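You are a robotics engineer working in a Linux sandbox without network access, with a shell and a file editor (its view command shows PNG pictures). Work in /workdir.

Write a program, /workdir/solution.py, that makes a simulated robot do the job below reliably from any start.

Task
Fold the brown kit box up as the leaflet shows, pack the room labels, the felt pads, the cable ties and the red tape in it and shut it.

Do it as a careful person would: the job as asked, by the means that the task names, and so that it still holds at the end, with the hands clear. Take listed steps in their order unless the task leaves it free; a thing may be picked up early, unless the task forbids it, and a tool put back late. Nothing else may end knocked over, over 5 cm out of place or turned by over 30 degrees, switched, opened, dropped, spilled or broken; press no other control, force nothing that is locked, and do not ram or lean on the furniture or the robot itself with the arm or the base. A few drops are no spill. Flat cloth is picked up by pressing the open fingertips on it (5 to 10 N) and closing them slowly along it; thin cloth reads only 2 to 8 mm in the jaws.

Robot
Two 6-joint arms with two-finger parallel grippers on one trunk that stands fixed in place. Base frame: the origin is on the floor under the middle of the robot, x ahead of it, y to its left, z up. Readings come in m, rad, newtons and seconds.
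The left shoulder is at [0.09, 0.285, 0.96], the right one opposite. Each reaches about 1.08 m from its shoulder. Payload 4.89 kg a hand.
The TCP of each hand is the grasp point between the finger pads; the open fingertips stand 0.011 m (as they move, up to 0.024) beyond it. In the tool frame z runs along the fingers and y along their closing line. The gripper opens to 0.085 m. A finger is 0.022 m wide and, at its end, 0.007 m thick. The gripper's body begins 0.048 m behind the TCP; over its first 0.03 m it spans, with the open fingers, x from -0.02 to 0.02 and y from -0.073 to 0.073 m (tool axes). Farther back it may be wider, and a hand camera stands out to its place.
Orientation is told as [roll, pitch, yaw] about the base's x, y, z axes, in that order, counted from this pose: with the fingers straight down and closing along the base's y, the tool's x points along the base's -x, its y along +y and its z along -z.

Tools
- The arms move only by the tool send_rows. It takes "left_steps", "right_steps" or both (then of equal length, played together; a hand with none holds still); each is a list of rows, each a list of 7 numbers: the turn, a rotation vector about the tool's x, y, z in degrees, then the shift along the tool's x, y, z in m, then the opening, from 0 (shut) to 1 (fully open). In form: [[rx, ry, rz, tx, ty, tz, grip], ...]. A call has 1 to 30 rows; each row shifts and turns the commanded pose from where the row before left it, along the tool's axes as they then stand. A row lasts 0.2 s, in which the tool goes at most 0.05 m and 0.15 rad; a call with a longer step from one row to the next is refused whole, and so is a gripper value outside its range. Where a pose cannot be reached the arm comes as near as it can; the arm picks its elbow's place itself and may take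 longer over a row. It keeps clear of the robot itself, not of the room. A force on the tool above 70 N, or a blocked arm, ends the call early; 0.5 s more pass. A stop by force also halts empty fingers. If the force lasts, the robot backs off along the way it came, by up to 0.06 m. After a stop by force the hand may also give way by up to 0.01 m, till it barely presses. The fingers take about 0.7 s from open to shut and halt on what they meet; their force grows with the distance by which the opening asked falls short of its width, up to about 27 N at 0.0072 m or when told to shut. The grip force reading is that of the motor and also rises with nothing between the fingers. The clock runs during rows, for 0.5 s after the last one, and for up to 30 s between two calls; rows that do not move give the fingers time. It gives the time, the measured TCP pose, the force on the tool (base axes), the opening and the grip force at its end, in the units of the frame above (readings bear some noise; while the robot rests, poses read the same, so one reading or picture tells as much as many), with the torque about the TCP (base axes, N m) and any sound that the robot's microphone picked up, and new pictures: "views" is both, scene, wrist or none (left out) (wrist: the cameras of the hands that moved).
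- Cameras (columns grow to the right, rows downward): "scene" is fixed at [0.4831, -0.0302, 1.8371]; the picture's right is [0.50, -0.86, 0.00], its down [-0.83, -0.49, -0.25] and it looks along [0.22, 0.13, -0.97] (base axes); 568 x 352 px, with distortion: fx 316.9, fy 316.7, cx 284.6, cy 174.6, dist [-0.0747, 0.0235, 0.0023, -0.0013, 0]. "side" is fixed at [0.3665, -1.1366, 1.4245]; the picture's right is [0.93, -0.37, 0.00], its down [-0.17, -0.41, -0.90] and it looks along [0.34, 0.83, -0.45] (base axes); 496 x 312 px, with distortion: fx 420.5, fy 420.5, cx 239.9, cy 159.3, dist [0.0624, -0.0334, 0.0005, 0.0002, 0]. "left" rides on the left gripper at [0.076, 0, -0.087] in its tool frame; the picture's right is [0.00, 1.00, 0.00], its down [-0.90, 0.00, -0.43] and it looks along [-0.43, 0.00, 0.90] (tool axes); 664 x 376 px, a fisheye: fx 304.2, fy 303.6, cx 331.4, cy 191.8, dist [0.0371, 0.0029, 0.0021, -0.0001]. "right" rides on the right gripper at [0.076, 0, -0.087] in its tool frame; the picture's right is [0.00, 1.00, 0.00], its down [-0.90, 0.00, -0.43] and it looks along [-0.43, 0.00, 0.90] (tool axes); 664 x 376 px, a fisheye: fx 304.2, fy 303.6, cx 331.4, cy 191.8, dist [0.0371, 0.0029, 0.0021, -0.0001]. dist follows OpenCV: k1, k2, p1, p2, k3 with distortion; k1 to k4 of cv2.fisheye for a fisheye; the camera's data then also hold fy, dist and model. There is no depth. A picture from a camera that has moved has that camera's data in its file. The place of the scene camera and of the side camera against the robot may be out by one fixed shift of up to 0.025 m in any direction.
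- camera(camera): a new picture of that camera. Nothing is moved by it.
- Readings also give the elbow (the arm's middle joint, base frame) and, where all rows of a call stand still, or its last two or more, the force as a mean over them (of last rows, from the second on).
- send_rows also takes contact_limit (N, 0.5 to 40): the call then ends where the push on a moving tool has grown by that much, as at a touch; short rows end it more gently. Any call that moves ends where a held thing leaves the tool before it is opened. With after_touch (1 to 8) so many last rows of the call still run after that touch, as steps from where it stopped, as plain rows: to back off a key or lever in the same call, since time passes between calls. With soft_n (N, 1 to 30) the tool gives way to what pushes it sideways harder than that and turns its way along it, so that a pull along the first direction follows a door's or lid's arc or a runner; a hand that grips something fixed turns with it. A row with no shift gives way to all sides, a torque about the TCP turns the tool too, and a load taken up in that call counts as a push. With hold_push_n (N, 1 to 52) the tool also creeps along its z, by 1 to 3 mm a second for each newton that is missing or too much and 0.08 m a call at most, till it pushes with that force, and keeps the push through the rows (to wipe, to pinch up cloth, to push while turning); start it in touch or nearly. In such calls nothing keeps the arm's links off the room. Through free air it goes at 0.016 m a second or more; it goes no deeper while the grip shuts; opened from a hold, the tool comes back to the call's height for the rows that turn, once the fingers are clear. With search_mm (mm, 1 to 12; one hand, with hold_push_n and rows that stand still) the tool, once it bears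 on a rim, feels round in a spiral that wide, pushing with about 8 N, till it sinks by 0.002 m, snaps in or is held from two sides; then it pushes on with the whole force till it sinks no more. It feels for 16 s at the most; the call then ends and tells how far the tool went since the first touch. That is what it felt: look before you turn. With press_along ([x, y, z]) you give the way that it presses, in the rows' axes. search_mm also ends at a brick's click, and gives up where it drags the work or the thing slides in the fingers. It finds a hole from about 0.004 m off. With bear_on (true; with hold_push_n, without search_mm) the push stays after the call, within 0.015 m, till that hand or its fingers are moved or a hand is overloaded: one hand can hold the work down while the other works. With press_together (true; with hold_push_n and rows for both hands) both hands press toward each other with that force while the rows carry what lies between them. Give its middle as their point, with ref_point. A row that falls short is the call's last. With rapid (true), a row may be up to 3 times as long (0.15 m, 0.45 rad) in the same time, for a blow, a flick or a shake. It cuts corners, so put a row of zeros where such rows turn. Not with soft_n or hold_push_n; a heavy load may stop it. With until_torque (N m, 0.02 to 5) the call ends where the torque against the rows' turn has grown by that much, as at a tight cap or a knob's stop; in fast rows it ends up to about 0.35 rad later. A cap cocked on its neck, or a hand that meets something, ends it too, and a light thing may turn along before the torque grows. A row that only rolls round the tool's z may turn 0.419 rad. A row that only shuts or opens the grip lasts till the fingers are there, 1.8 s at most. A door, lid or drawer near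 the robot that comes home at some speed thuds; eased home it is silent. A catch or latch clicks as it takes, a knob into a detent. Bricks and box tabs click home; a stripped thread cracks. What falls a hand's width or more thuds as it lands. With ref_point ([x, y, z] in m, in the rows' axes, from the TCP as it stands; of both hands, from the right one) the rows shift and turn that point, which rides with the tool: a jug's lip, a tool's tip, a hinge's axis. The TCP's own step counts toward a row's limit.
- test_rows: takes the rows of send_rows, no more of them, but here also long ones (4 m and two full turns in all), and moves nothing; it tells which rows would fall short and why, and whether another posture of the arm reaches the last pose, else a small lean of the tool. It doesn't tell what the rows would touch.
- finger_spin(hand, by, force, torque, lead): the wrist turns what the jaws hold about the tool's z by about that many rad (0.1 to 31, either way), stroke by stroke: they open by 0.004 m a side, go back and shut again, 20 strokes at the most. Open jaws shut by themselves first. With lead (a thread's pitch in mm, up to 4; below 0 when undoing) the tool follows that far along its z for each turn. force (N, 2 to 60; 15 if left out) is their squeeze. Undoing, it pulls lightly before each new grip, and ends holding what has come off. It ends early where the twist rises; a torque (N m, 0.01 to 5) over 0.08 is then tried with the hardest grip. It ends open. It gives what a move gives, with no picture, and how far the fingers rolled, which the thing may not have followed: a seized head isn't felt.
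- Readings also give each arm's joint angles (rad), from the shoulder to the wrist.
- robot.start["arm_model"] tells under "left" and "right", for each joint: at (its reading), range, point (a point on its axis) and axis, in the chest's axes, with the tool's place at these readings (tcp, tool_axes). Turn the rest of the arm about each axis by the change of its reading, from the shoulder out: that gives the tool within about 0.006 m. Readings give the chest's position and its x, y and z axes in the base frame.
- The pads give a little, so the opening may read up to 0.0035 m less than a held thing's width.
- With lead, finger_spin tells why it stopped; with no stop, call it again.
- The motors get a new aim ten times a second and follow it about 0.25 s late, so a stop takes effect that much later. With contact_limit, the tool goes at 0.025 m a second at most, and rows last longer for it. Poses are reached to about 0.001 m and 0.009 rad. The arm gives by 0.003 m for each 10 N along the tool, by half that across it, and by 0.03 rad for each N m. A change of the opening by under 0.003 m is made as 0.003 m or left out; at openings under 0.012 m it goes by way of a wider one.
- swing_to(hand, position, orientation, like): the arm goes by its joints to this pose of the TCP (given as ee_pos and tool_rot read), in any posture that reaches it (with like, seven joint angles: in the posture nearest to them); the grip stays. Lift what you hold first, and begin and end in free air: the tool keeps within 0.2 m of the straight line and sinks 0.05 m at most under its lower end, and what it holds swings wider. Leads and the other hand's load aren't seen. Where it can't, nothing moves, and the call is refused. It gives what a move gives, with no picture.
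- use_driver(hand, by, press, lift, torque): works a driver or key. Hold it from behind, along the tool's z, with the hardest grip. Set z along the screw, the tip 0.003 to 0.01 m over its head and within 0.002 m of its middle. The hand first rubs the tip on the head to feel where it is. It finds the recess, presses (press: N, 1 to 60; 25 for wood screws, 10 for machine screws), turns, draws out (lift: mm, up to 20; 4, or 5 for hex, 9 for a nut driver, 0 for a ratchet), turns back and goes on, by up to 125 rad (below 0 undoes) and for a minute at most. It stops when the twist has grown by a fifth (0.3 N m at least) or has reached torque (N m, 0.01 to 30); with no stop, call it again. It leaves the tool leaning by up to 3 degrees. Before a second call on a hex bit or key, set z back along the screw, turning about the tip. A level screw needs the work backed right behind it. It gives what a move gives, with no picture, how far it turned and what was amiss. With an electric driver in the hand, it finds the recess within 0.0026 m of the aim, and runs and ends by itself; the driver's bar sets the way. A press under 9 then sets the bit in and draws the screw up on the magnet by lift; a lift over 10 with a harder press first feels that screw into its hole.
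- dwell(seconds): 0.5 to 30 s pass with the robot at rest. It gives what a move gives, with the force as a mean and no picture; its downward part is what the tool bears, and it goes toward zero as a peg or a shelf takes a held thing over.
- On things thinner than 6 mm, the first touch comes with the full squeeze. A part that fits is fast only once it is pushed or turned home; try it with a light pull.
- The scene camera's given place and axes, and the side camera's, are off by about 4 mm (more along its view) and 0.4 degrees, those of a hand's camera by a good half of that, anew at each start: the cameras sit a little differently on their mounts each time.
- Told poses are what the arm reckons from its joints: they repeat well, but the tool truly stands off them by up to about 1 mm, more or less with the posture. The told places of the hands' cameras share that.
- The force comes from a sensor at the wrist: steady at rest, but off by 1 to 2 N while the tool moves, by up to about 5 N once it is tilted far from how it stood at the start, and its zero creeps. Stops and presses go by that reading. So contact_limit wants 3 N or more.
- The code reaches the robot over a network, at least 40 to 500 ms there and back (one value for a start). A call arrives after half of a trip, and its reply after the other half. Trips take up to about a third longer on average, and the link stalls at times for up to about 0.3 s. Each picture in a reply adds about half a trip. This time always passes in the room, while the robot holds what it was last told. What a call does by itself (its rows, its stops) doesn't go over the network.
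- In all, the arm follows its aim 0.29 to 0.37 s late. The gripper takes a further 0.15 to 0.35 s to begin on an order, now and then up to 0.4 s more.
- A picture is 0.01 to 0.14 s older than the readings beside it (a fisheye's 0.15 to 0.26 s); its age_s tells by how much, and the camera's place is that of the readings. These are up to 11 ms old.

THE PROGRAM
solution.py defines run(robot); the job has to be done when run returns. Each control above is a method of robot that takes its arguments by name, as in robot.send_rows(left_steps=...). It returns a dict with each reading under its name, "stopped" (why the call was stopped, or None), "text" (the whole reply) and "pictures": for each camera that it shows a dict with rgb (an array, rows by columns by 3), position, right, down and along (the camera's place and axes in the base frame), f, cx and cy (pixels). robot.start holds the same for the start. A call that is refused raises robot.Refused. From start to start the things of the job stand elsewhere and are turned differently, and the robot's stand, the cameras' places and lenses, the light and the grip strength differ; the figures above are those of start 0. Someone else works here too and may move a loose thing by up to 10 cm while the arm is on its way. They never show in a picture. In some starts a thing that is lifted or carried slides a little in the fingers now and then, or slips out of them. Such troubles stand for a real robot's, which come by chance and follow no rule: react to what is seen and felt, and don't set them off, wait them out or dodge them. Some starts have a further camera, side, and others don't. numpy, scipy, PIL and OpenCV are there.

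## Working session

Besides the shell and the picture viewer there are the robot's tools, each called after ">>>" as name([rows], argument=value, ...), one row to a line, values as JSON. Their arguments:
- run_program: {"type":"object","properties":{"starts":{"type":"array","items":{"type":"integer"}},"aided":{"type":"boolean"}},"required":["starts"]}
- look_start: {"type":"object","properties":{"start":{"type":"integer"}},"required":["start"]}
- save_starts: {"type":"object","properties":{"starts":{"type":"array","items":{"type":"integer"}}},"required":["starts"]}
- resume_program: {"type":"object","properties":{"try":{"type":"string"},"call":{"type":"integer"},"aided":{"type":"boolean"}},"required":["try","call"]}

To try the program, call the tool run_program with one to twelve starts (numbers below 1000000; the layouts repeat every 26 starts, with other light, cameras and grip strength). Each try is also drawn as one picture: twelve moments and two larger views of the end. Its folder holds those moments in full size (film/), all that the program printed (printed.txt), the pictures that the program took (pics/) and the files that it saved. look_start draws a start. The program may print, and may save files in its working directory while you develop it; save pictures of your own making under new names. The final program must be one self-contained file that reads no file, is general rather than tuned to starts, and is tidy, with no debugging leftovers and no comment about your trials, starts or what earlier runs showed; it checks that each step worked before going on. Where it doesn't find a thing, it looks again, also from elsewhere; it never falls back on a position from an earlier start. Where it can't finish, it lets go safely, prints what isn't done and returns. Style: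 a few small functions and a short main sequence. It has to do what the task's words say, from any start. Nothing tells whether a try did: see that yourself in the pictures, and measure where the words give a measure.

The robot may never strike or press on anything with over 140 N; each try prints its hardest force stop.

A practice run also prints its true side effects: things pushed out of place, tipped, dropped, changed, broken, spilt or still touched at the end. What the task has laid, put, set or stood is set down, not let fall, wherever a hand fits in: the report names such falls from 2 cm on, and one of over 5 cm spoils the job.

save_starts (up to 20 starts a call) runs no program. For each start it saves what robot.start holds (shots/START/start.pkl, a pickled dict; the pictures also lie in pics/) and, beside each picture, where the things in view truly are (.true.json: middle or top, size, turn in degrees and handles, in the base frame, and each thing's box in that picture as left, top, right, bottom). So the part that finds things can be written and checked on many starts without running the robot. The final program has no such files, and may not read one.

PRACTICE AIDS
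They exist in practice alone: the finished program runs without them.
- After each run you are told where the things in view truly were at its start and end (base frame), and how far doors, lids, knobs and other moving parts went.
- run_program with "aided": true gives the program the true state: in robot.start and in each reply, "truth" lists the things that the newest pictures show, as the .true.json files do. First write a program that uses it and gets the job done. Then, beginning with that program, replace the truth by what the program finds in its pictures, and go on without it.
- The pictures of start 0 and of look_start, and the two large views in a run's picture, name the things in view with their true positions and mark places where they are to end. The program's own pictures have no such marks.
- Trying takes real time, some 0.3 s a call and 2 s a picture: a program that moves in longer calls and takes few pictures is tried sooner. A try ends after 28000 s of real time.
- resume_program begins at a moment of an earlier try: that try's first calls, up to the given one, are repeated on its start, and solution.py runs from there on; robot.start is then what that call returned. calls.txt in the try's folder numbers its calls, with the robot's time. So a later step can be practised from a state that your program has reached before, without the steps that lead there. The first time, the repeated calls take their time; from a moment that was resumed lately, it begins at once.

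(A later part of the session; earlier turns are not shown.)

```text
truly, parts that move: brown kit box right back ear turns from 90 (shut) to 0 (open) degrees: 0 at the start, -27.9 to 146.5 on the way, 89.5 at the end; brown kit box right side turns from 90 (shut) to 0 (open) degrees: 0 at the start, 0 to 146.6 on the way, 89.3 at the end; brown kit box right lid wing turns from 90 (shut) to 0 (open) degrees: 0 at the start, 0 to 154.1 on the way, 91.4 at the end; brown kit box back wall turns from 90 (shut) to 0 (open) degrees: -0 at the start, -0 to 90.5 on the way, 87.7 at the end; brown kit box lid turns from 90 (shut) to 0 (open) degrees: 0 at the start, -1 to 92.5 on the way, 92.4 at the end; brown kit box right front ear turns from 90 (shut) to 0 (open) degrees: -0 at the start, -27.9 to 147.5 on the way, 89.6 at the end; brown kit box lid flap turns from 90 (shut) to 0 (open) degrees: 0 at the start, -0.3 to 106.8 on the way, 86.1 at the end; brown kit box front wall turns from 90 (shut) to 0 (open) degrees: -0 at the start, -0.1 to 90.6 on the way, 89.5 at the end
The box is folded, packed and shut.

start 523: the program ran to its end; ended at 1088 s after 368 calls; force stops 0; side effects: none; picture: runs/070_start523/film.png
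truly, at the start (base frame, m): brown kit box middle [0.459, -0.62, 0.741], turned 159.0 degrees; room labels middle [0.696, -0.392, 0.753], turned 145.0 degrees; brown kit box inside top [0.459, -0.622, 0.743], turned 159.0 degrees; felt pads middle [0.694, -0.305, 0.754], turned 137.0 degrees; cable ties middle [0.804, -0.229, 0.753], turned 144.0 degrees; red tape middle [0.782, -0.297, 0.753], turned 142.0 degrees; brown kit box right side middle [0.343, -0.576, 0.741], turned to 0.0 degrees (shut 90.0, open 0.0); brown kit box right front ear middle [0.384, -0.471, 0.741], turned to -0.0 degrees (shut 90.0, open 0.0); brown kit box right back ear middle [0.303, -0.681, 0.741], turned to 0.0 degrees (shut 90.0, open 0.0); brown kit box front wall middle [0.5, -0.513, 0.741], turned to -0.0 degrees (shut 90.0, open 0.0); brown kit box back wall middle [0.419, -0.727, 0.741], turned to -0.0 degrees (shut 90.0, open 0.0); brown kit box wall top middle [0.511, -0.485, 0.741], turned to -0.0 degrees (shut 90.0, open 0.0); brown kit box inner wall middle [0.522, -0.456, 0.741], turned to -0.0 degrees (shut 90.0, open 0.0); brown kit box left side middle [0.575, -0.664, 0.741], turned to 0.0 degrees (shut 90.0, open 0.0); brown kit box left front ear middle [0.615, -0.559, 0.741], turned to -0.0 degrees (shut 90.0, open 0.0); brown kit box right lid wing middle [0.273, -0.792, 0.741], turned to 0.0 degrees (shut 90.0, open 0.0)
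truly, at the end (base frame, m): brown kit box middle [0.531, -0.475, 0.741], turned 135.0 degrees; room labels middle [0.483, -0.468, 0.752], turned 135.0 degrees; brown kit box inside top [0.53, -0.476, 0.743], turned 135.0 degrees; felt pads middle [0.54, -0.521, 0.753], turned 135.0 degrees; cable ties middle [0.523, -0.427, 0.752], turned 135.0 degrees; red tape middle [0.58, -0.475, 0.752], turned -7.0 degrees; brown kit box right lid wing middle [0.463, -0.413, 0.774], turned to 89.4 degrees (shut 90.0, open 0.0); brown kit box wall top middle [0.59, -0.416, 0.797], turned to 86.1 degrees (shut 90.0, open 0.0); brown kit box right side middle [0.463, -0.407, 0.769], turned to 89.4 degrees (shut 90.0, open 0.0); brown kit box lid middle [0.526, -0.48, 0.796], turned to 92.7 degrees (shut 90.0, open 0.0); brown kit box right front ear middle [0.542, -0.368, 0.769], turned to 89.6 degrees (shut 90.0, open 0.0); brown kit box lid flap middle [0.585, -0.421, 0.772], turned to 85.8 degrees (shut 90.0, open 0.0); brown kit box inner wall middle [0.588, -0.418, 0.77], turned to 94.3 degrees (shut 90.0, open 0.0); brown kit box front wall middle [0.592, -0.414, 0.769], turned to 89.6 degrees (shut 90.0, open 0.0); brown kit box right back ear middle [0.425, -0.487, 0.769], turned to 89.5 degrees (shut 90.0, open 0.0); brown kit box back wall middle [0.469, -0.537, 0.769], turned to 87.7 degrees (shut 90.0, open 0.0)
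truly, parts that move: brown kit box right side turns from 90 (shut) to 0 (open) degrees: 0 at the start, 0 to 147.7 on the way, 89.4 at the end; brown kit box right front ear turns from 90 (shut) to 0 (open) degrees: -0 at the start, -31.7 to 147.1 on the way, 89.6 at the end; brown kit box right back ear turns from 90 (shut) to 0 (open) degrees: 0 at the start, -31.6 to 146.8 on the way, 89.5 at the end; brown kit box front wall turns from 90 (shut) to 0 (open) degrees: -0 at the start, -0.1 to 90.5 on the way, 89.6 at the end; brown kit box back wall turns from 90 (shut) to 0 (open) degrees: -0 at the start, -0.2 to 90.5 on the way, 87.7 at the end; brown kit box wall top turns from 90 (shut) to 0 (open) degrees: -0 at the start, -1.6 to 90 on the way, 86.1 at the end; brown kit box inner wall turns from 90 (shut) to 0 (open) degrees: -0 at the start, -0 to 125.6 on the way, 94.3 at the end; brown kit box left side turns from 90 (shut) to 0 (open) degrees: 0 at the start, 0 to 146.7 on the way, 89.5 at the end
The box is folded, packed and shut.

start 524: the program ran to its end; ended at 855 s after 303 calls; force stops 0; side effects: none; picture: runs/070_start524/film.png
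truly, at the start (base frame, m): brown kit box middle [0.788, -0.102, 0.741], turned -156.0 degrees; room labels middle [0.889, 0.337, 0.753], turned -93.0 degrees; brown kit box inside top [0.789, -0.103, 0.743], turned -156.0 degrees; felt pads middle [0.816, 0.289, 0.754], turned -101.0 degrees; cable ties middle [0.693, 0.342, 0.753], turned -94.0 degrees; red tape middle [0.762, 0.36, 0.753], turned -96.0 degrees; brown kit box right front ear middle [0.629, -0.05, 0.741], turned to -0.0 degrees (shut 90.0, open 0.0); brown kit box right side middle [0.675, -0.153, 0.741], turned to 0.0 degrees (shut 90.0, open 0.0); brown kit box right back ear middle [0.722, -0.255, 0.741], turned to 0.0 degrees (shut 90.0, open 0.0); brown kit box front wall middle [0.741, 0.003, 0.741], turned to -0.0 degrees (shut 90.0, open 0.0); goods tray middle [0.792, 0.322, 0.746], turned -96.0 degrees
truly, at the end (base frame, m): brown kit box middle [0.71, -0.033, 0.741], turned 179.0 degrees; room labels middle [0.673, -0.061, 0.752], turned 0.0 degrees; brown kit box inside top [0.71, -0.035, 0.743], turned 179.0 degrees; felt pads middle [0.751, -0.06, 0.753], turned 180.0 degrees; cable ties middle [0.673, -0.003, 0.752], turned -1.0 degrees; red tape middle [0.745, 0.001, 0.752], turned 111.0 degrees; brown kit box right lid wing middle [0.618, -0.036, 0.775], turned to 90.4 degrees (shut 90.0, open 0.0); brown kit box right side middle [0.613, -0.032, 0.769], turned to 89.3 degrees (shut 90.0, open 0.0); brown kit box lid middle [0.71, -0.04, 0.796], turned to 92.5 degrees (shut 90.0, open 0.0); brown kit box wall top middle [0.711, 0.05, 0.797], turned to 89.2 degrees (shut 90.0, open 0.0); brown kit box right front ear middle [0.644, 0.051, 0.769], turned to 89.6 degrees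 (shut 90.0, open 0.0); brown kit box lid flap middle [0.711, 0.043, 0.773], turned to 86.1 degrees (shut 90.0, open 0.0); brown kit box inner wall middle [0.711, 0.047, 0.77], turned to 91.3 degrees (shut 90.0, open 0.0); brown kit box front wall middle [0.711, 0.054, 0.769], turned to 89.5 degrees (shut 90.0, open 0.0); brown kit box right back ear middle [0.642, -0.116, 0.769], turned to 89.5 degrees (shut 90.0, open 0.0); brown kit box back wall middle [0.709, -0.121, 0.769], turned to 87.7 degrees (shut 90.0, open 0.0)
truly, parts that move: brown kit box right front ear turns from 90 (shut) to 0 (open) degrees: -0 at the start, -27.9 to 147.2 on the way, 89.6 at the end; brown kit box right side turns from 90 (shut) to 0 (open) degrees: 0 at the start, 0 to 146.6 on the way, 89.3 at the end; brown kit box right back ear turns from 90 (shut) to 0 (open) degrees: 0 at the start, -27.9 to 147.4 on the way, 89.5 at the end; brown kit box front wall turns from 90 (shut) to 0 (open) degrees: -0 at the start, -0.1 to 90.9 on the way, 89.5 at the end; brown kit box right lid wing turns from 90 (shut) to 0 (open) degrees: 0 at the start, 0 to 152.6 on the way, 90.4 at the end; brown kit box lid turns from 90 (shut) to 0 (open) degrees: 0 at the start, -1.4 to 92.5 on the way, 92.5 at the end; brown kit box back wall turns from 90 (shut) to 0 (open) degrees: -0 at the start, -0.2 to 90.4 on the way, 87.7 at the end; brown kit box lid flap turns from 90 (shut) to 0 (open) degrees: 0 at the start, -1.4 to 105.6 on the way, 86.1 at the end
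The box is folded, packed and shut.

start 525: the program ran to its end; ended at 854 s after 298 calls; force stops 0; side effects: none; picture: runs/070_start525/film.png
truly, at the start (base frame, m): brown kit box middle [0.816, 0.022, 0.741], turned -174.0 degrees; room labels middle [0.87, 0.344, 0.753], turned -86.0 degrees; brown kit box inside top [0.816, 0.02, 0.743], turned -174.0 degrees; felt pads middle [0.804, 0.287, 0.754], turned -94.0 degrees; cable ties middle [0.676, 0.324, 0.753], turned -87.0 degrees; red tape middle [0.742, 0.351, 0.753], turned -89.0 degrees; brown kit box right back ear middle [0.704, -0.103, 0.741], turned to 0.0 degrees (shut 90.0, open 0.0); brown kit box right lid wing middle [0.727, -0.216, 0.741], turned to 0.0 degrees (shut 90.0, open 0.0); brown kit box right side middle [0.692, 0.009, 0.741], turned to 0.0 degrees (shut 90.0, open 0.0); brown kit box back wall middle [0.828, -0.092, 0.741], turned to -0.0 degrees (shut 90.0, open 0.0); brown kit box lid middle [0.839, -0.2, 0.741], turned to 0.0 degrees (shut 90.0, open 0.0); brown kit box lid flap middle [0.85, -0.304, 0.741], turned to 0.0 degrees (shut 90.0, open 0.0); brown kit box right front ear middle [0.681, 0.121, 0.741], turned to -0.0 degrees (shut 90.0, open 0.0); brown kit box left lid wing middle [0.952, -0.192, 0.741], turned to 0.0 degrees (shut 90.0, open 0.0); brown kit box left back ear middle [0.951, -0.077, 0.741], turned to 0.0 degrees (shut 90.0, open 0.0); brown kit box front wall middle [0.804, 0.136, 0.741], turned to -0.0 degrees (shut 90.0, open 0.0)
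truly, at the end (base frame, m): brown kit box middle [0.705, -0.04, 0.741], turned 180.0 degrees; room labels middle [0.667, -0.069, 0.752], turned 0.0 degrees; brown kit box inside top [0.705, -0.041, 0.743], turned 180.0 degrees; felt pads middle [0.744, -0.067, 0.753], turned -1.0 degrees; cable ties middle [0.668, -0.012, 0.752], turned -1.0 degrees; red tape middle [0.74, -0.009, 0.752], turned 128.0 degrees; brown kit box right lid wing middle [0.613, -0.043, 0.775], turned to 90.4 degrees (shut 90.0, open 0.0); brown kit box wall top middle [0.706, 0.044, 0.797], turned to 88.3 degrees (shut 90.0, open 0.0); brown kit box lid middle [0.705, -0.047, 0.796], turned to 92.4 degrees (shut 90.0, open 0.0); brown kit box right side middle [0.608, -0.039, 0.769], turned to 89.3 degrees (shut 90.0, open 0.0); brown kit box right front ear middle [0.638, 0.044, 0.769], turned to 89.6 degrees (shut 90.0, open 0.0); brown kit box lid flap middle [0.705, 0.036, 0.773], turned to 86.1 degrees (shut 90.0, open 0.0); brown kit box inner wall middle [0.705, 0.041, 0.77], turned to 92.1 degrees (shut 90.0, open 0.0); brown kit box front wall middle [0.706, 0.047, 0.769], turned to 89.5 degrees (shut 90.0, open 0.0); brown kit box right back ear middle [0.637, -0.123, 0.769], turned to 89.5 degrees (shut 90.0, open 0.0); brown kit box back wall middle [0.704, -0.127, 0.769], turned to 87.7 degrees (shut 90.0, open 0.0)
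truly, parts that move: brown kit box right back ear turns from 90 (shut) to 0 (open) degrees: 0 at the start, -27.9 to 146.2 on the way, 89.5 at the end; brown kit box right lid wing turns from 90 (shut) to 0 (open) degrees: 0 at the start, 0 to 152.6 on the way, 90.4 at the end; brown kit box right side turns from 90 (shut) to 0 (open) degrees: 0 at the start, 0 to 146.8 on the way, 89.3 at the end; brown kit box back wall turns from 90 (shut) to 0 (open) degrees: -0 at the start, -0 to 90.5 on the way, 87.7 at the end; brown kit box lid turns from 90 (shut) to 0 (open) degrees: 0 at the start, -1 to 92.4 on the way, 92.4 at the end; brown kit box lid flap turns from 90 (shut) to 0 (open) degrees: 0 at the start, -0.5 to 105.6 on the way, 86.1 at the end; brown kit box right front ear turns from 90 (shut) to 0 (open) degrees: -0 at the start, -27.9 to 147.7 on the way, 89.6 at the end; brown kit box left lid wing turns from 90 (shut) to 0 (open) degrees: 0 at the start, 0 to 152.9 on the way, 90.5 at the end
The box is folded, packed and shut.

start 526: the program ran to its end; ended at 908 s after 304 calls; force stops 0; side effects: none; picture: runs/070_start526/film.png
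truly, at the start (base frame, m): brown kit box middle [0.823, -0.036, 0.741], turned 156.0 degrees; room labels middle [0.702, 0.484, 0.753], turned 11.0 degrees; brown kit box inside top [0.823, -0.037, 0.743], turned 156.0 degrees; felt pads middle [0.765, 0.425, 0.754], turned 3.0 degrees; cable ties middle [0.743, 0.293, 0.753], turned 10.0 degrees; red tape middle [0.709, 0.356, 0.753], turned 8.0 degrees; brown kit box right lid wing middle [0.628, -0.198, 0.741], turned to 0.0 degrees (shut 90.0, open 0.0); brown kit box right back ear middle [0.664, -0.089, 0.741], turned to 0.0 degrees (shut 90.0, open 0.0); brown kit box right side middle [0.71, 0.014, 0.741], turned to 0.0 degrees (shut 90.0, open 0.0); brown kit box lid middle [0.733, -0.24, 0.741], turned to 0.0 degrees (shut 90.0, open 0.0); brown kit box back wall middle [0.777, -0.141, 0.741], turned to -0.0 degrees (shut 90.0, open 0.0); brown kit box lid flap middle [0.691, -0.336, 0.741], turned to 0.0 degrees (shut 90.0, open 0.0); brown kit box right front ear middle [0.755, 0.117, 0.741], turned to -0.0 degrees (shut 90.0, open 0.0); goods tray middle [0.739, 0.393, 0.746], turned 8.0 degrees; brown kit box left lid wing middle [0.836, -0.289, 0.741], turned to 0.0 degrees (shut 90.0, open 0.0); brown kit box left back ear middle [0.892, -0.189, 0.741], turned to 0.0 degrees (shut 90.0, open 0.0)
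truly, at the end (base frame, m): brown kit box middle [0.711, -0.043, 0.741], turned 180.0 degrees; room labels middle [0.672, -0.073, 0.752], turned -1.0 degrees; brown kit box inside top [0.711, -0.044, 0.743], turned 180.0 degrees; felt pads middle [0.749, -0.07, 0.753], turned 0.0 degrees; cable ties middle [0.673, -0.014, 0.752], turned 0.0 degrees; red tape middle [0.748, -0.01, 0.752], turned -138.0 degrees; brown kit box right lid wing middle [0.619, -0.046, 0.775], turned to 90.8 degrees (shut 90.0, open 0.0); brown kit box right side middle [0.614, -0.043, 0.769], turned to 89.3 degrees (shut 90.0, open 0.0); brown kit box wall top middle [0.711, 0.041, 0.797], turned to 89.7 degrees (shut 90.0, open 0.0); brown kit box lid middle [0.711, -0.05, 0.796], turned to 92.5 degrees (shut 90.0, open 0.0); brown kit box right front ear middle [0.643, 0.041, 0.769], turned to 89.6 degrees (shut 90.0, open 0.0); brown kit box lid flap middle [0.711, 0.033, 0.773], turned to 86.1 degrees (shut 90.0, open 0.0); brown kit box inner wall middle [0.711, 0.038, 0.769], turned to 90.7 degrees (shut 90.0, open 0.0); brown kit box front wall middle [0.711, 0.044, 0.769], turned to 89.5 degrees (shut 90.0, open 0.0); brown kit box right back ear middle [0.643, -0.126, 0.769], turned to 89.5 degrees (shut 90.0, open 0.0); brown kit box back wall middle [0.711, -0.13, 0.769], turned to 87.7 degrees (shut 90.0, open 0.0)
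truly, parts that move: brown kit box right lid wing turns from 90 (shut) to 0 (open) degrees: 0 at the start, 0 to 153.1 on the way, 90.8 at the end; brown kit box right back ear turns from 90 (shut) to 0 (open) degrees: 0 at the start, -27.9 to 146.9 on the way, 89.5 at the end; brown kit box right side turns from 90 (shut) to 0 (open) degrees: 0 at the start, 0 to 146.9 on the way, 89.3 at the end; brown kit box lid turns from 90 (shut) to 0 (open) degrees: 0 at the start, -0.9 to 92.5 on the way, 92.5 at the end; brown kit box back wall turns from 90 (shut) to 0 (open) degrees: -0 at the start, -0 to 90.5 on the way, 87.7 at the end; brown kit box lid flap turns from 90 (shut) to 0 (open) degrees: 0 at the start, -1.5 to 104.2 on the way, 86.1 at the end; brown kit box right front ear turns from 90 (shut) to 0 (open) degrees: -0 at the start, -27.9 to 148.6 on the way, 89.6 at the end; brown kit box left lid wing turns from 90 (shut) to 0 (open) degrees: 0 at the start, 0 to 152.3 on the way, 90.4 at the end
pack felt pads: moved since the last look
The box is folded, packed and shut.

start 527: the program ran to its end; ended at 882 s after 296 calls; force stops 0; side effects: none; picture: runs/070_start527/film.png
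truly, at the start (base frame, m): brown kit box middle [0.796, -0.054, 0.741], turned -175.0 degrees; room labels middle [0.878, 0.352, 0.753], turned -88.0 degrees; brown kit box inside top [0.796, -0.056, 0.743], turned -175.0 degrees; felt pads middle [0.81, 0.298, 0.754], turned -96.0 degrees; cable ties middle [0.683, 0.341, 0.753], turned -89.0 degrees; red tape middle [0.751, 0.364, 0.753], turned -91.0 degrees; brown kit box right side middle [0.673, -0.066, 0.741], turned to 0.0 degrees (shut 90.0, open 0.0); brown kit box right front ear middle [0.662, 0.047, 0.741], turned to -0.0 degrees (shut 90.0, open 0.0); brown kit box right back ear middle [0.683, -0.178, 0.741], turned to 0.0 degrees (shut 90.0, open 0.0); brown kit box front wall middle [0.786, 0.06, 0.741], turned to -0.0 degrees (shut 90.0, open 0.0); brown kit box wall top middle [0.783, 0.09, 0.741], turned to -0.0 degrees (shut 90.0, open 0.0); brown kit box inner wall middle [0.78, 0.121, 0.741], turned to -0.0 degrees (shut 90.0, open 0.0); goods tray middle [0.783, 0.329, 0.746], turned -91.0 degrees; brown kit box back wall middle [0.807, -0.168, 0.741], turned to -0.0 degrees (shut 90.0, open 0.0); brown kit box right lid wing middle [0.704, -0.29, 0.741], turned to 0.0 degrees (shut 90.0, open 0.0)
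truly, at the end (base frame, m): brown kit box middle [0.71, -0.044, 0.741], turned 178.0 degrees; room labels middle [0.67, -0.072, 0.752], turned -1.0 degrees; brown kit box inside top [0.71, -0.046, 0.743], turned 178.0 degrees; felt pads middle [0.749, -0.073, 0.753], turned -2.0 degrees; cable ties middle [0.673, -0.015, 0.752], turned -1.0 degrees; red tape middle [0.746, -0.011, 0.752], turned 116.0 degrees; brown kit box right lid wing middle [0.618, -0.045, 0.775], turned to 90.4 degrees (shut 90.0, open 0.0); brown kit box wall top middle [0.713, 0.039, 0.797], turned to 89.4 degrees (shut 90.0, open 0.0); brown kit box right side middle [0.614, -0.041, 0.769], turned to 89.3 degrees (shut 90.0, open 0.0); brown kit box lid middle [0.71, -0.051, 0.796], turned to 92.4 degrees (shut 90.0, open 0.0); brown kit box right front ear middle [0.645, 0.041, 0.769], turned to 89.6 degrees (shut 90.0, open 0.0); brown kit box lid flap middle [0.713, 0.032, 0.773], turned to 86.1 degrees (shut 90.0, open 0.0); brown kit box inner wall middle [0.713, 0.036, 0.769], turned to 91.1 degrees (shut 90.0, open 0.0); brown kit box front wall middle [0.713, 0.043, 0.769], turned to 89.5 degrees (shut 90.0, open 0.0); brown kit box right back ear middle [0.64, -0.125, 0.769], turned to 89.5 degrees (shut 90.0, open 0.0); brown kit box back wall middle [0.708, -0.132, 0.769], turned to 87.7 degrees (shut 90.0, open 0.0)
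truly, parts that move: brown kit box right side turns from 90 (shut) to 0 (open) degrees: 0 at the start, 0 to 146.3 on the way, 89.3 at the end; brown kit box right front ear turns from 90 (shut) to 0 (open) degrees: -0 at the start, -27.9 to 147.7 on the way, 89.6 at the end; brown kit box right back ear turns from 90 (shut) to 0 (open) degrees: 0 at the start, -27.8 to 147.6 on the way, 89.5 at the end; brown kit box front wall turns from 90 (shut) to 0 (open) degrees: -0 at the start, -0.1 to 90.6 on the way, 89.5 at the end; brown kit box wall top turns from 90 (shut) to 0 (open) degrees: -0 at the start, -1.4 to 90.9 on the way, 89.4 at the end; brown kit box inner wall turns from 90 (shut) to 0 (open) degrees: -0 at the start, -0 to 123.2 on the way, 91.1 at the end; brown kit box back wall turns from 90 (shut) to 0 (open) degrees: -0 at the start, -0 to 90.5 on the way, 87.7 at the end; brown kit box right lid wing turns from 90 (shut) to 0 (open) degrees: 0 at the start, 0 to 152.5 on the way, 90.4 at the end
The box is folded, packed and shut.

start 528: the program ran to its end; ended at 859 s after 299 calls; force stops 0; side effects: none; picture: runs/070_start528/film.png
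truly, at the start (base frame, m): brown kit box middle [0.805, -0.023, 0.741], turned 165.0 degrees; room labels middle [0.895, 0.31, 0.753], turned -87.0 degrees; brown kit box inside top [0.804, -0.025, 0.743], turned 165.0 degrees; felt pads middle [0.828, 0.255, 0.754], turned -95.0 degrees; cable ties middle [0.7, 0.295, 0.753], turned -88.0 degrees; red tape middle [0.767, 0.32, 0.753], turned -90.0 degrees; brown kit box right back ear middle [0.655, -0.099, 0.741], turned to 0.0 degrees (shut 90.0, open 0.0); brown kit box right side middle [0.685, 0.01, 0.741], turned to 0.0 degrees (shut 90.0, open 0.0); brown kit box right lid wing middle [0.635, -0.212, 0.741], turned to 0.0 degrees (shut 90.0, open 0.0); brown kit box back wall middle [0.774, -0.133, 0.741], turned to -0.0 degrees (shut 90.0, open 0.0); brown kit box right front ear middle [0.715, 0.118, 0.741], turned to -0.0 degrees (shut 90.0, open 0.0); brown kit box lid middle [0.746, -0.239, 0.741], turned to 0.0 degrees (shut 90.0, open 0.0); brown kit box front wall middle [0.835, 0.087, 0.741], turned to -0.0 degrees (shut 90.0, open 0.0); brown kit box lid flap middle [0.718, -0.339, 0.741], turned to 0.0 degrees (shut 90.0, open 0.0)
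truly, at the end (base frame, m): brown kit box middle [0.709, -0.038, 0.741], turned 179.0 degrees; room labels middle [0.668, -0.067, 0.752], turned -1.0 degrees; brown kit box inside top [0.709, -0.04, 0.743], turned 179.0 degrees; felt pads middle [0.747, -0.066, 0.753], turned -1.0 degrees; cable ties middle [0.671, -0.009, 0.752], turned -1.0 degrees; red tape middle [0.744, -0.006, 0.752], turned -121.0 degrees; brown kit box right lid wing middle [0.617, -0.04, 0.775], turned to 90.5 degrees (shut 90.0, open 0.0); brown kit box wall top middle [0.71, 0.046, 0.797], turned to 89.5 degrees (shut 90.0, open 0.0); brown kit box right side middle [0.612, -0.037, 0.769], turned to 89.3 degrees (shut 90.0, open 0.0); brown kit box lid middle [0.709, -0.045, 0.796], turned to 92.5 degrees (shut 90.0, open 0.0); brown kit box right front ear middle [0.642, 0.046, 0.769], turned to 89.6 degrees (shut 90.0, open 0.0); brown kit box lid flap middle [0.71, 0.038, 0.773], turned to 86.1 degrees (shut 90.0, open 0.0); brown kit box inner wall middle [0.71, 0.042, 0.769], turned to 91.0 degrees (shut 90.0, open 0.0); brown kit box front wall middle [0.71, 0.049, 0.769], turned to 89.5 degrees (shut 90.0, open 0.0); brown kit box right back ear middle [0.64, -0.12, 0.769], turned to 89.5 degrees (shut 90.0, open 0.0); brown kit box back wall middle [0.707, -0.126, 0.769], turned to 87.7 degrees (shut 90.0, open 0.0)
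truly, parts that move: brown kit box right back ear turns from 90 (shut) to 0 (open) degrees: 0 at the start, -27 to 146.9 on the way, 89.5 at the end; brown kit box right side turns from 90 (shut) to 0 (open) degrees: 0 at the start, 0 to 146 on the way, 89.3 at the end; brown kit box right lid wing turns from 90 (shut) to 0 (open) degrees: 0 at the start, 0 to 152.7 on the way, 90.5 at the end; brown kit box back wall turns from 90 (shut) to 0 (open) degrees: -0 at the start, -0.1 to 90.5 on the way, 87.7 at the end; brown kit box right front ear turns from 90 (shut) to 0 (open) degrees: -0 at the start, -27 to 148.4 on the way, 89.6 at the end; brown kit box lid turns from 90 (shut) to 0 (open) degrees: 0 at the start, -1 to 92.5 on the way, 92.5 at the end; brown kit box front wall turns from 90 (shut) to 0 (open) degrees: -0 at the start, -0.1 to 90.8 on the way, 89.5 at the end; brown kit box lid flap turns from 90 (shut) to 0 (open) degrees: 0 at the start, -0.4 to 106.6 on the way, 86.1 at the end
The box is folded, packed and shut.

start 529: the program ran to its end; ended at 849 s after 298 calls; force stops 0; side effects: none; picture: runs/070_start529/film.png
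truly, at the start (base frame, m): brown kit box middle [0.829, -0.036, 0.741], turned 145.0 degrees; room labels middle [0.869, 0.396, 0.753], turned -90.0 degrees; brown kit box inside top [0.828, -0.037, 0.743], turned 145.0 degrees; felt pads middle [0.799, 0.345, 0.754], turned -98.0 degrees; cable ties middle [0.674, 0.392, 0.753], turned -91.0 degrees; red tape middle [0.742, 0.413, 0.753], turned -93.0 degrees; brown kit box right lid wing middle [0.606, -0.156, 0.741], turned to 0.0 degrees (shut 90.0, open 0.0); brown kit box right back ear middle [0.663, -0.057, 0.741], turned to 0.0 degrees (shut 90.0, open 0.0); brown kit box lid middle [0.701, -0.219, 0.741], turned to 0.0 degrees (shut 90.0, open 0.0); brown kit box lid flap middle [0.641, -0.304, 0.741], turned to 0.0 degrees (shut 90.0, open 0.0); brown kit box back wall middle [0.763, -0.129, 0.741], turned to -0.0 degrees (shut 90.0, open 0.0); brown kit box right side middle [0.727, 0.035, 0.741], turned to 0.0 degrees (shut 90.0, open 0.0); brown kit box left lid wing middle [0.791, -0.287, 0.741], turned to 0.0 degrees (shut 90.0, open 0.0); brown kit box left back ear middle [0.866, -0.199, 0.741], turned to 0.0 degrees (shut 90.0, open 0.0); goods tray middle [0.773, 0.377, 0.746], turned -93.0 degrees; brown kit box right front ear middle [0.792, 0.128, 0.741], turned to -0.0 degrees (shut 90.0, open 0.0)
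truly, at the end (base frame, m): brown kit box middle [0.714, -0.04, 0.741], turned 179.0 degrees; room labels middle [0.675, -0.069, 0.752], turned 0.0 degrees; brown kit box inside top [0.714, -0.041, 0.743], turned 179.0 degrees; felt pads middle [0.755, -0.067, 0.753], turned -180.0 degrees; cable ties middle [0.675, -0.011, 0.752], turned 0.0 degrees; red tape middle [0.749, -0.006, 0.752], turned 120.0 degrees; brown kit box right lid wing middle [0.622, -0.043, 0.775], turned to 90.6 degrees (shut 90.0, open 0.0); brown kit box right side middle [0.617, -0.039, 0.769], turned to 89.3 degrees (shut 90.0, open 0.0); brown kit box wall top middle [0.715, 0.044, 0.797], turned to 88.9 degrees (shut 90.0, open 0.0); brown kit box lid middle [0.714, -0.047, 0.796], turned to 92.4 degrees (shut 90.0, open 0.0); brown kit box right front ear middle [0.647, 0.044, 0.769], turned to 89.6 degrees (shut 90.0, open 0.0); brown kit box lid flap middle [0.715, 0.036, 0.773], turned to 86.1 degrees (shut 90.0, open 0.0); brown kit box inner wall middle [0.715, 0.041, 0.77], turned to 91.5 degrees (shut 90.0, open 0.0); brown kit box front wall middle [0.715, 0.047, 0.769], turned to 89.5 degrees (shut 90.0, open 0.0); brown kit box right back ear middle [0.646, -0.123, 0.769], turned to 89.5 degrees (shut 90.0, open 0.0); brown kit box back wall middle [0.713, -0.127, 0.769], turned to 87.7 degrees (shut 90.0, open 0.0)
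truly, parts that move: brown kit box right lid wing turns from 90 (shut) to 0 (open) degrees: 0 at the start, 0 to 152.8 on the way, 90.6 at the end; brown kit box right back ear turns from 90 (shut) to 0 (open) degrees: 0 at the start, -25.8 to 147.3 on the way, 89.5 at the end; brown kit box lid turns from 90 (shut) to 0 (open) degrees: 0 at the start, -1.3 to 92.5 on the way, 92.4 at the end; brown kit box lid flap turns from 90 (shut) to 0 (open) degrees: 0 at the start, -1.4 to 105.7 on the way, 86.1 at the end; brown kit box back wall turns from 90 (shut) to 0 (open) degrees: -0 at the start, -0 to 90.5 on the way, 87.7 at the end; brown kit box right side turns from 90 (shut) to 0 (open) degrees: 0 at the start, 0 to 145.6 on the way, 89.3 at the end; brown kit box left lid wing turns from 90 (shut) to 0 (open) degrees: 0 at the start, 0 to 152.3 on the way, 90.3 at the end; brown kit box left back ear turns from 90 (shut) to 0 (open) degrees: 0 at the start, -25.9 to 147.4 on the way, 89.5 at the end
The box is folded, packed and shut.

start 530: the program ran to its end; ended at 915 s after 306 calls; force stops 0; side effects: none; picture: runs/070_start530/film.png
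truly, at the start (base frame, m): brown kit box middle [0.83, -0.028, 0.741], turned 156.0 degrees; room labels middle [0.879, 0.352, 0.753], turned -80.0 degrees; brown kit box inside top [0.829, -0.03, 0.743], turned 156.0 degrees; felt pads middle [0.82, 0.288, 0.754], turned -88.0 degrees; cable ties middle [0.688, 0.312, 0.753], turned -81.0 degrees; red tape middle [0.751, 0.345, 0.753], turned -83.0 degrees; goods tray middle [0.788, 0.315, 0.746], turned -83.0 degrees; brown kit box right back ear middle [0.671, -0.081, 0.741], turned to 0.0 degrees (shut 90.0, open 0.0); brown kit box right lid wing middle [0.634, -0.19, 0.741], turned to 0.0 degrees (shut 90.0, open 0.0); brown kit box right side middle [0.716, 0.022, 0.741], turned to 0.0 degrees (shut 90.0, open 0.0); brown kit box right front ear middle [0.762, 0.125, 0.741], turned to -0.0 degrees (shut 90.0, open 0.0); brown kit box back wall middle [0.783, -0.133, 0.741], turned to -0.0 degrees (shut 90.0, open 0.0); brown kit box lid middle [0.739, -0.232, 0.741], turned to 0.0 degrees (shut 90.0, open 0.0); brown kit box lid flap middle [0.697, -0.328, 0.741], turned to 0.0 degrees (shut 90.0, open 0.0)
truly, at the end (base frame, m): brown kit box middle [0.706, -0.042, 0.741], turned 180.0 degrees; room labels middle [0.668, -0.073, 0.752], turned 0.0 degrees; brown kit box inside top [0.706, -0.044, 0.743], turned 180.0 degrees; felt pads middle [0.746, -0.071, 0.753], turned 0.0 degrees; cable ties middle [0.668, -0.015, 0.752], turned 0.0 degrees; red tape middle [0.742, -0.01, 0.752], turned 122.0 degrees; brown kit box right lid wing middle [0.614, -0.046, 0.775], turned to 90.6 degrees (shut 90.0, open 0.0); brown kit box wall top middle [0.706, 0.041, 0.797], turned to 88.7 degrees (shut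 90.0, open 0.0); brown kit box lid middle [0.706, -0.05, 0.796], turned to 92.4 degrees (shut 90.0, open 0.0); brown kit box right side middle [0.609, -0.042, 0.769], turned to 89.3 degrees (shut 90.0, open 0.0); brown kit box right front ear middle [0.639, 0.041, 0.769], turned to 89.6 degrees (shut 90.0, open 0.0); brown kit box lid flap middle [0.706, 0.033, 0.773], turned to 86.1 degrees (shut 90.0, open 0.0); brown kit box inner wall middle [0.706, 0.038, 0.77], turned to 91.8 degrees (shut 90.0, open 0.0); brown kit box front wall middle [0.706, 0.044, 0.769], turned to 89.5 degrees (shut 90.0, open 0.0); brown kit box right back ear middle [0.638, -0.126, 0.769], turned to 89.5 degrees (shut 90.0, open 0.0); brown kit box back wall middle [0.706, -0.13, 0.769], turned to 87.7 degrees (shut 90.0, open 0.0)
truly, parts that move: brown kit box right back ear turns from 90 (shut) to 0 (open) degrees: 0 at the start, -27.9 to 146.9 on the way, 89.5 at the end; brown kit box right lid wing turns from 90 (shut) to 0 (open) degrees: 0 at the start, 0 to 152.8 on the way, 90.6 at the end; brown kit box right side turns from 90 (shut) to 0 (open) degrees: 0 at the start, 0 to 146.6 on the way, 89.3 at the end; brown kit box right front ear turns from 90 (shut) to 0 (open) degrees: -0 at the start, -27.9 to 147.7 on the way, 89.6 at the end; brown kit box back wall turns from 90 (shut) to 0 (open) degrees: -0 at the start, -0.1 to 90.4 on the way, 87.7 at the end; brown kit box lid turns from 90 (shut) to 0 (open) degrees: 0 at the start, -0.9 to 92.5 on the way, 92.4 at the end; brown kit box lid flap turns from 90 (shut) to 0 (open) degrees: 0 at the start, -0.9 to 105.2 on the way, 86.1 at the end; brown kit box left lid wing turns from 90 (shut) to 0 (open) degrees: 0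 at the start, 0 to 152 on the way, 90.1 at the end
The box is folded, packed and shut.

start 531: the program ran to its end; ended at 875 s after 296 calls; force stops 0; side effects: none; picture: runs/070_start531/film.png
truly, at the start (base frame, m): brown kit box middle [0.822, -0.129, 0.741], turned 170.0 degrees; room labels middle [0.859, 0.338, 0.753], turned -84.0 degrees; brown kit box inside top [0.822, -0.131, 0.743], turned 170.0 degrees; felt pads middle [0.795, 0.28, 0.754], turned -92.0 degrees; cable ties middle [0.665, 0.313, 0.753], turned -85.0 degrees; red tape middle [0.73, 0.341, 0.753], turned -87.0 degrees; brown kit box right back ear middle [0.681, -0.219, 0.741], turned to 0.0 degrees (shut 90.0, open 0.0); brown kit box right side middle [0.7, -0.108, 0.741], turned to 0.0 degrees (shut 90.0, open 0.0); brown kit box right lid wing middle [0.671, -0.333, 0.741], turned to 0.0 degrees (shut 90.0, open 0.0); goods tray middle [0.765, 0.308, 0.746], turned -87.0 degrees
truly, at the end (base frame, m): brown kit box middle [0.71, -0.044, 0.741], turned 180.0 degrees; room labels middle [0.67, -0.073, 0.752], turned -1.0 degrees; brown kit box inside top [0.71, -0.046, 0.743], turned 180.0 degrees; felt pads middle [0.749, -0.071, 0.753], turned 0.0 degrees; cable ties middle [0.672, -0.015, 0.752], turned -1.0 degrees; red tape middle [0.746, -0.008, 0.752], turned 162.0 degrees; brown kit box right lid wing middle [0.619, -0.047, 0.775], turned to 90.9 degrees (shut 90.0, open 0.0); brown kit box wall top middle [0.711, 0.039, 0.797], turned to 88.7 degrees (shut 90.0, open 0.0); brown kit box lid middle [0.71, -0.051, 0.796], turned to 92.4 degrees (shut 90.0, open 0.0); brown kit box right side middle [0.613, -0.043, 0.769], turned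 to 89.3 degrees (shut 90.0, open 0.0); brown kit box right front ear middle [0.644, 0.04, 0.769], turned to 89.6 degrees (shut 90.0, open 0.0); brown kit box lid flap middle [0.711, 0.032, 0.773], turned to 86.1 degrees (shut 90.0, open 0.0); brown kit box inner wall middle [0.711, 0.036, 0.77], turned to 91.8 degrees (shut 90.0, open 0.0); brown kit box front wall middle [0.711, 0.043, 0.769], turned to 89.5 degrees (shut 90.0, open 0.0); brown kit box right back ear middle [0.642, -0.127, 0.769], turned to 89.5 degrees (shut 90.0, open 0.0); brown kit box back wall middle [0.71, -0.132, 0.769], turned to 87.7 degrees (shut 90.0, open 0.0)
truly, parts that move: brown kit box right back ear turns from 90 (shut) to 0 (open) degrees: 0 at the start, -27.9 to 147.3 on the way, 89.5 at the end; brown kit box right side turns from 90 (shut) to 0 (open) degrees: 0 at the start, 0 to 146.7 on the way, 89.3 at the end; brown kit box right lid wing turns from 90 (shut) to 0 (open) degrees: 0 at the start, 0 to 153.4 on the way, 90.9 at the end; brown kit box lid flap turns from 90 (shut) to 0 (open) degrees: 0 at the start, -2.1 to 106.4 on the way, 86.1 at the end; brown kit box lid turns from 90 (shut) to 0 (open) degrees: 0 at the start, -1 to 92.5 on the way, 92.4 at the end; brown kit box back wall turns from 90 (shut) to 0 (open) degrees: -0 at the start, -0.1 to 90.4 on the way, 87.7 at the end; brown kit box left lid wing turns from 90 (shut) to 0 (open) degrees: 0 at the start, 0 to 151.4 on the way, 89.8 at the end; brown kit box left back ear turns from 90 (shut) to 0 (open) degrees: 0 at the start, -25.8 to 147.5 on the way, 89.5 at the end
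The box is folded, packed and shut.
```

```bash
cd /workdir && cat > dev/ends.py <<'E'
import cv2, numpy as np, glob, sys
ims=[]
for d in sorted(d for a in sys.argv[1:] for d in glob.glob(f'runs/{a}_start*')):
    fs=sorted(glob.glob(d+'/pics/*.png'))
    a,b=[cv2.resize(cv2.imread(f),(266,150),interpolation=cv2.INTER_AREA) for f in fs[-2:]]
    im=np.hstack([a,b]); cv2.putText(im,d.split('start')[1],(4,16),0,0.55,(0,255,255),2); ims.append(im)
while len(ims)%3: ims.append(ims[0]*0)
cv2.imwrite('/tmp/m.png',np.vstack([np.hstack(ims[i:i+3]) for i in range(0,len(ims),3)]))
E
python3 dev/ends.py 070
```

```text
(no output)
```

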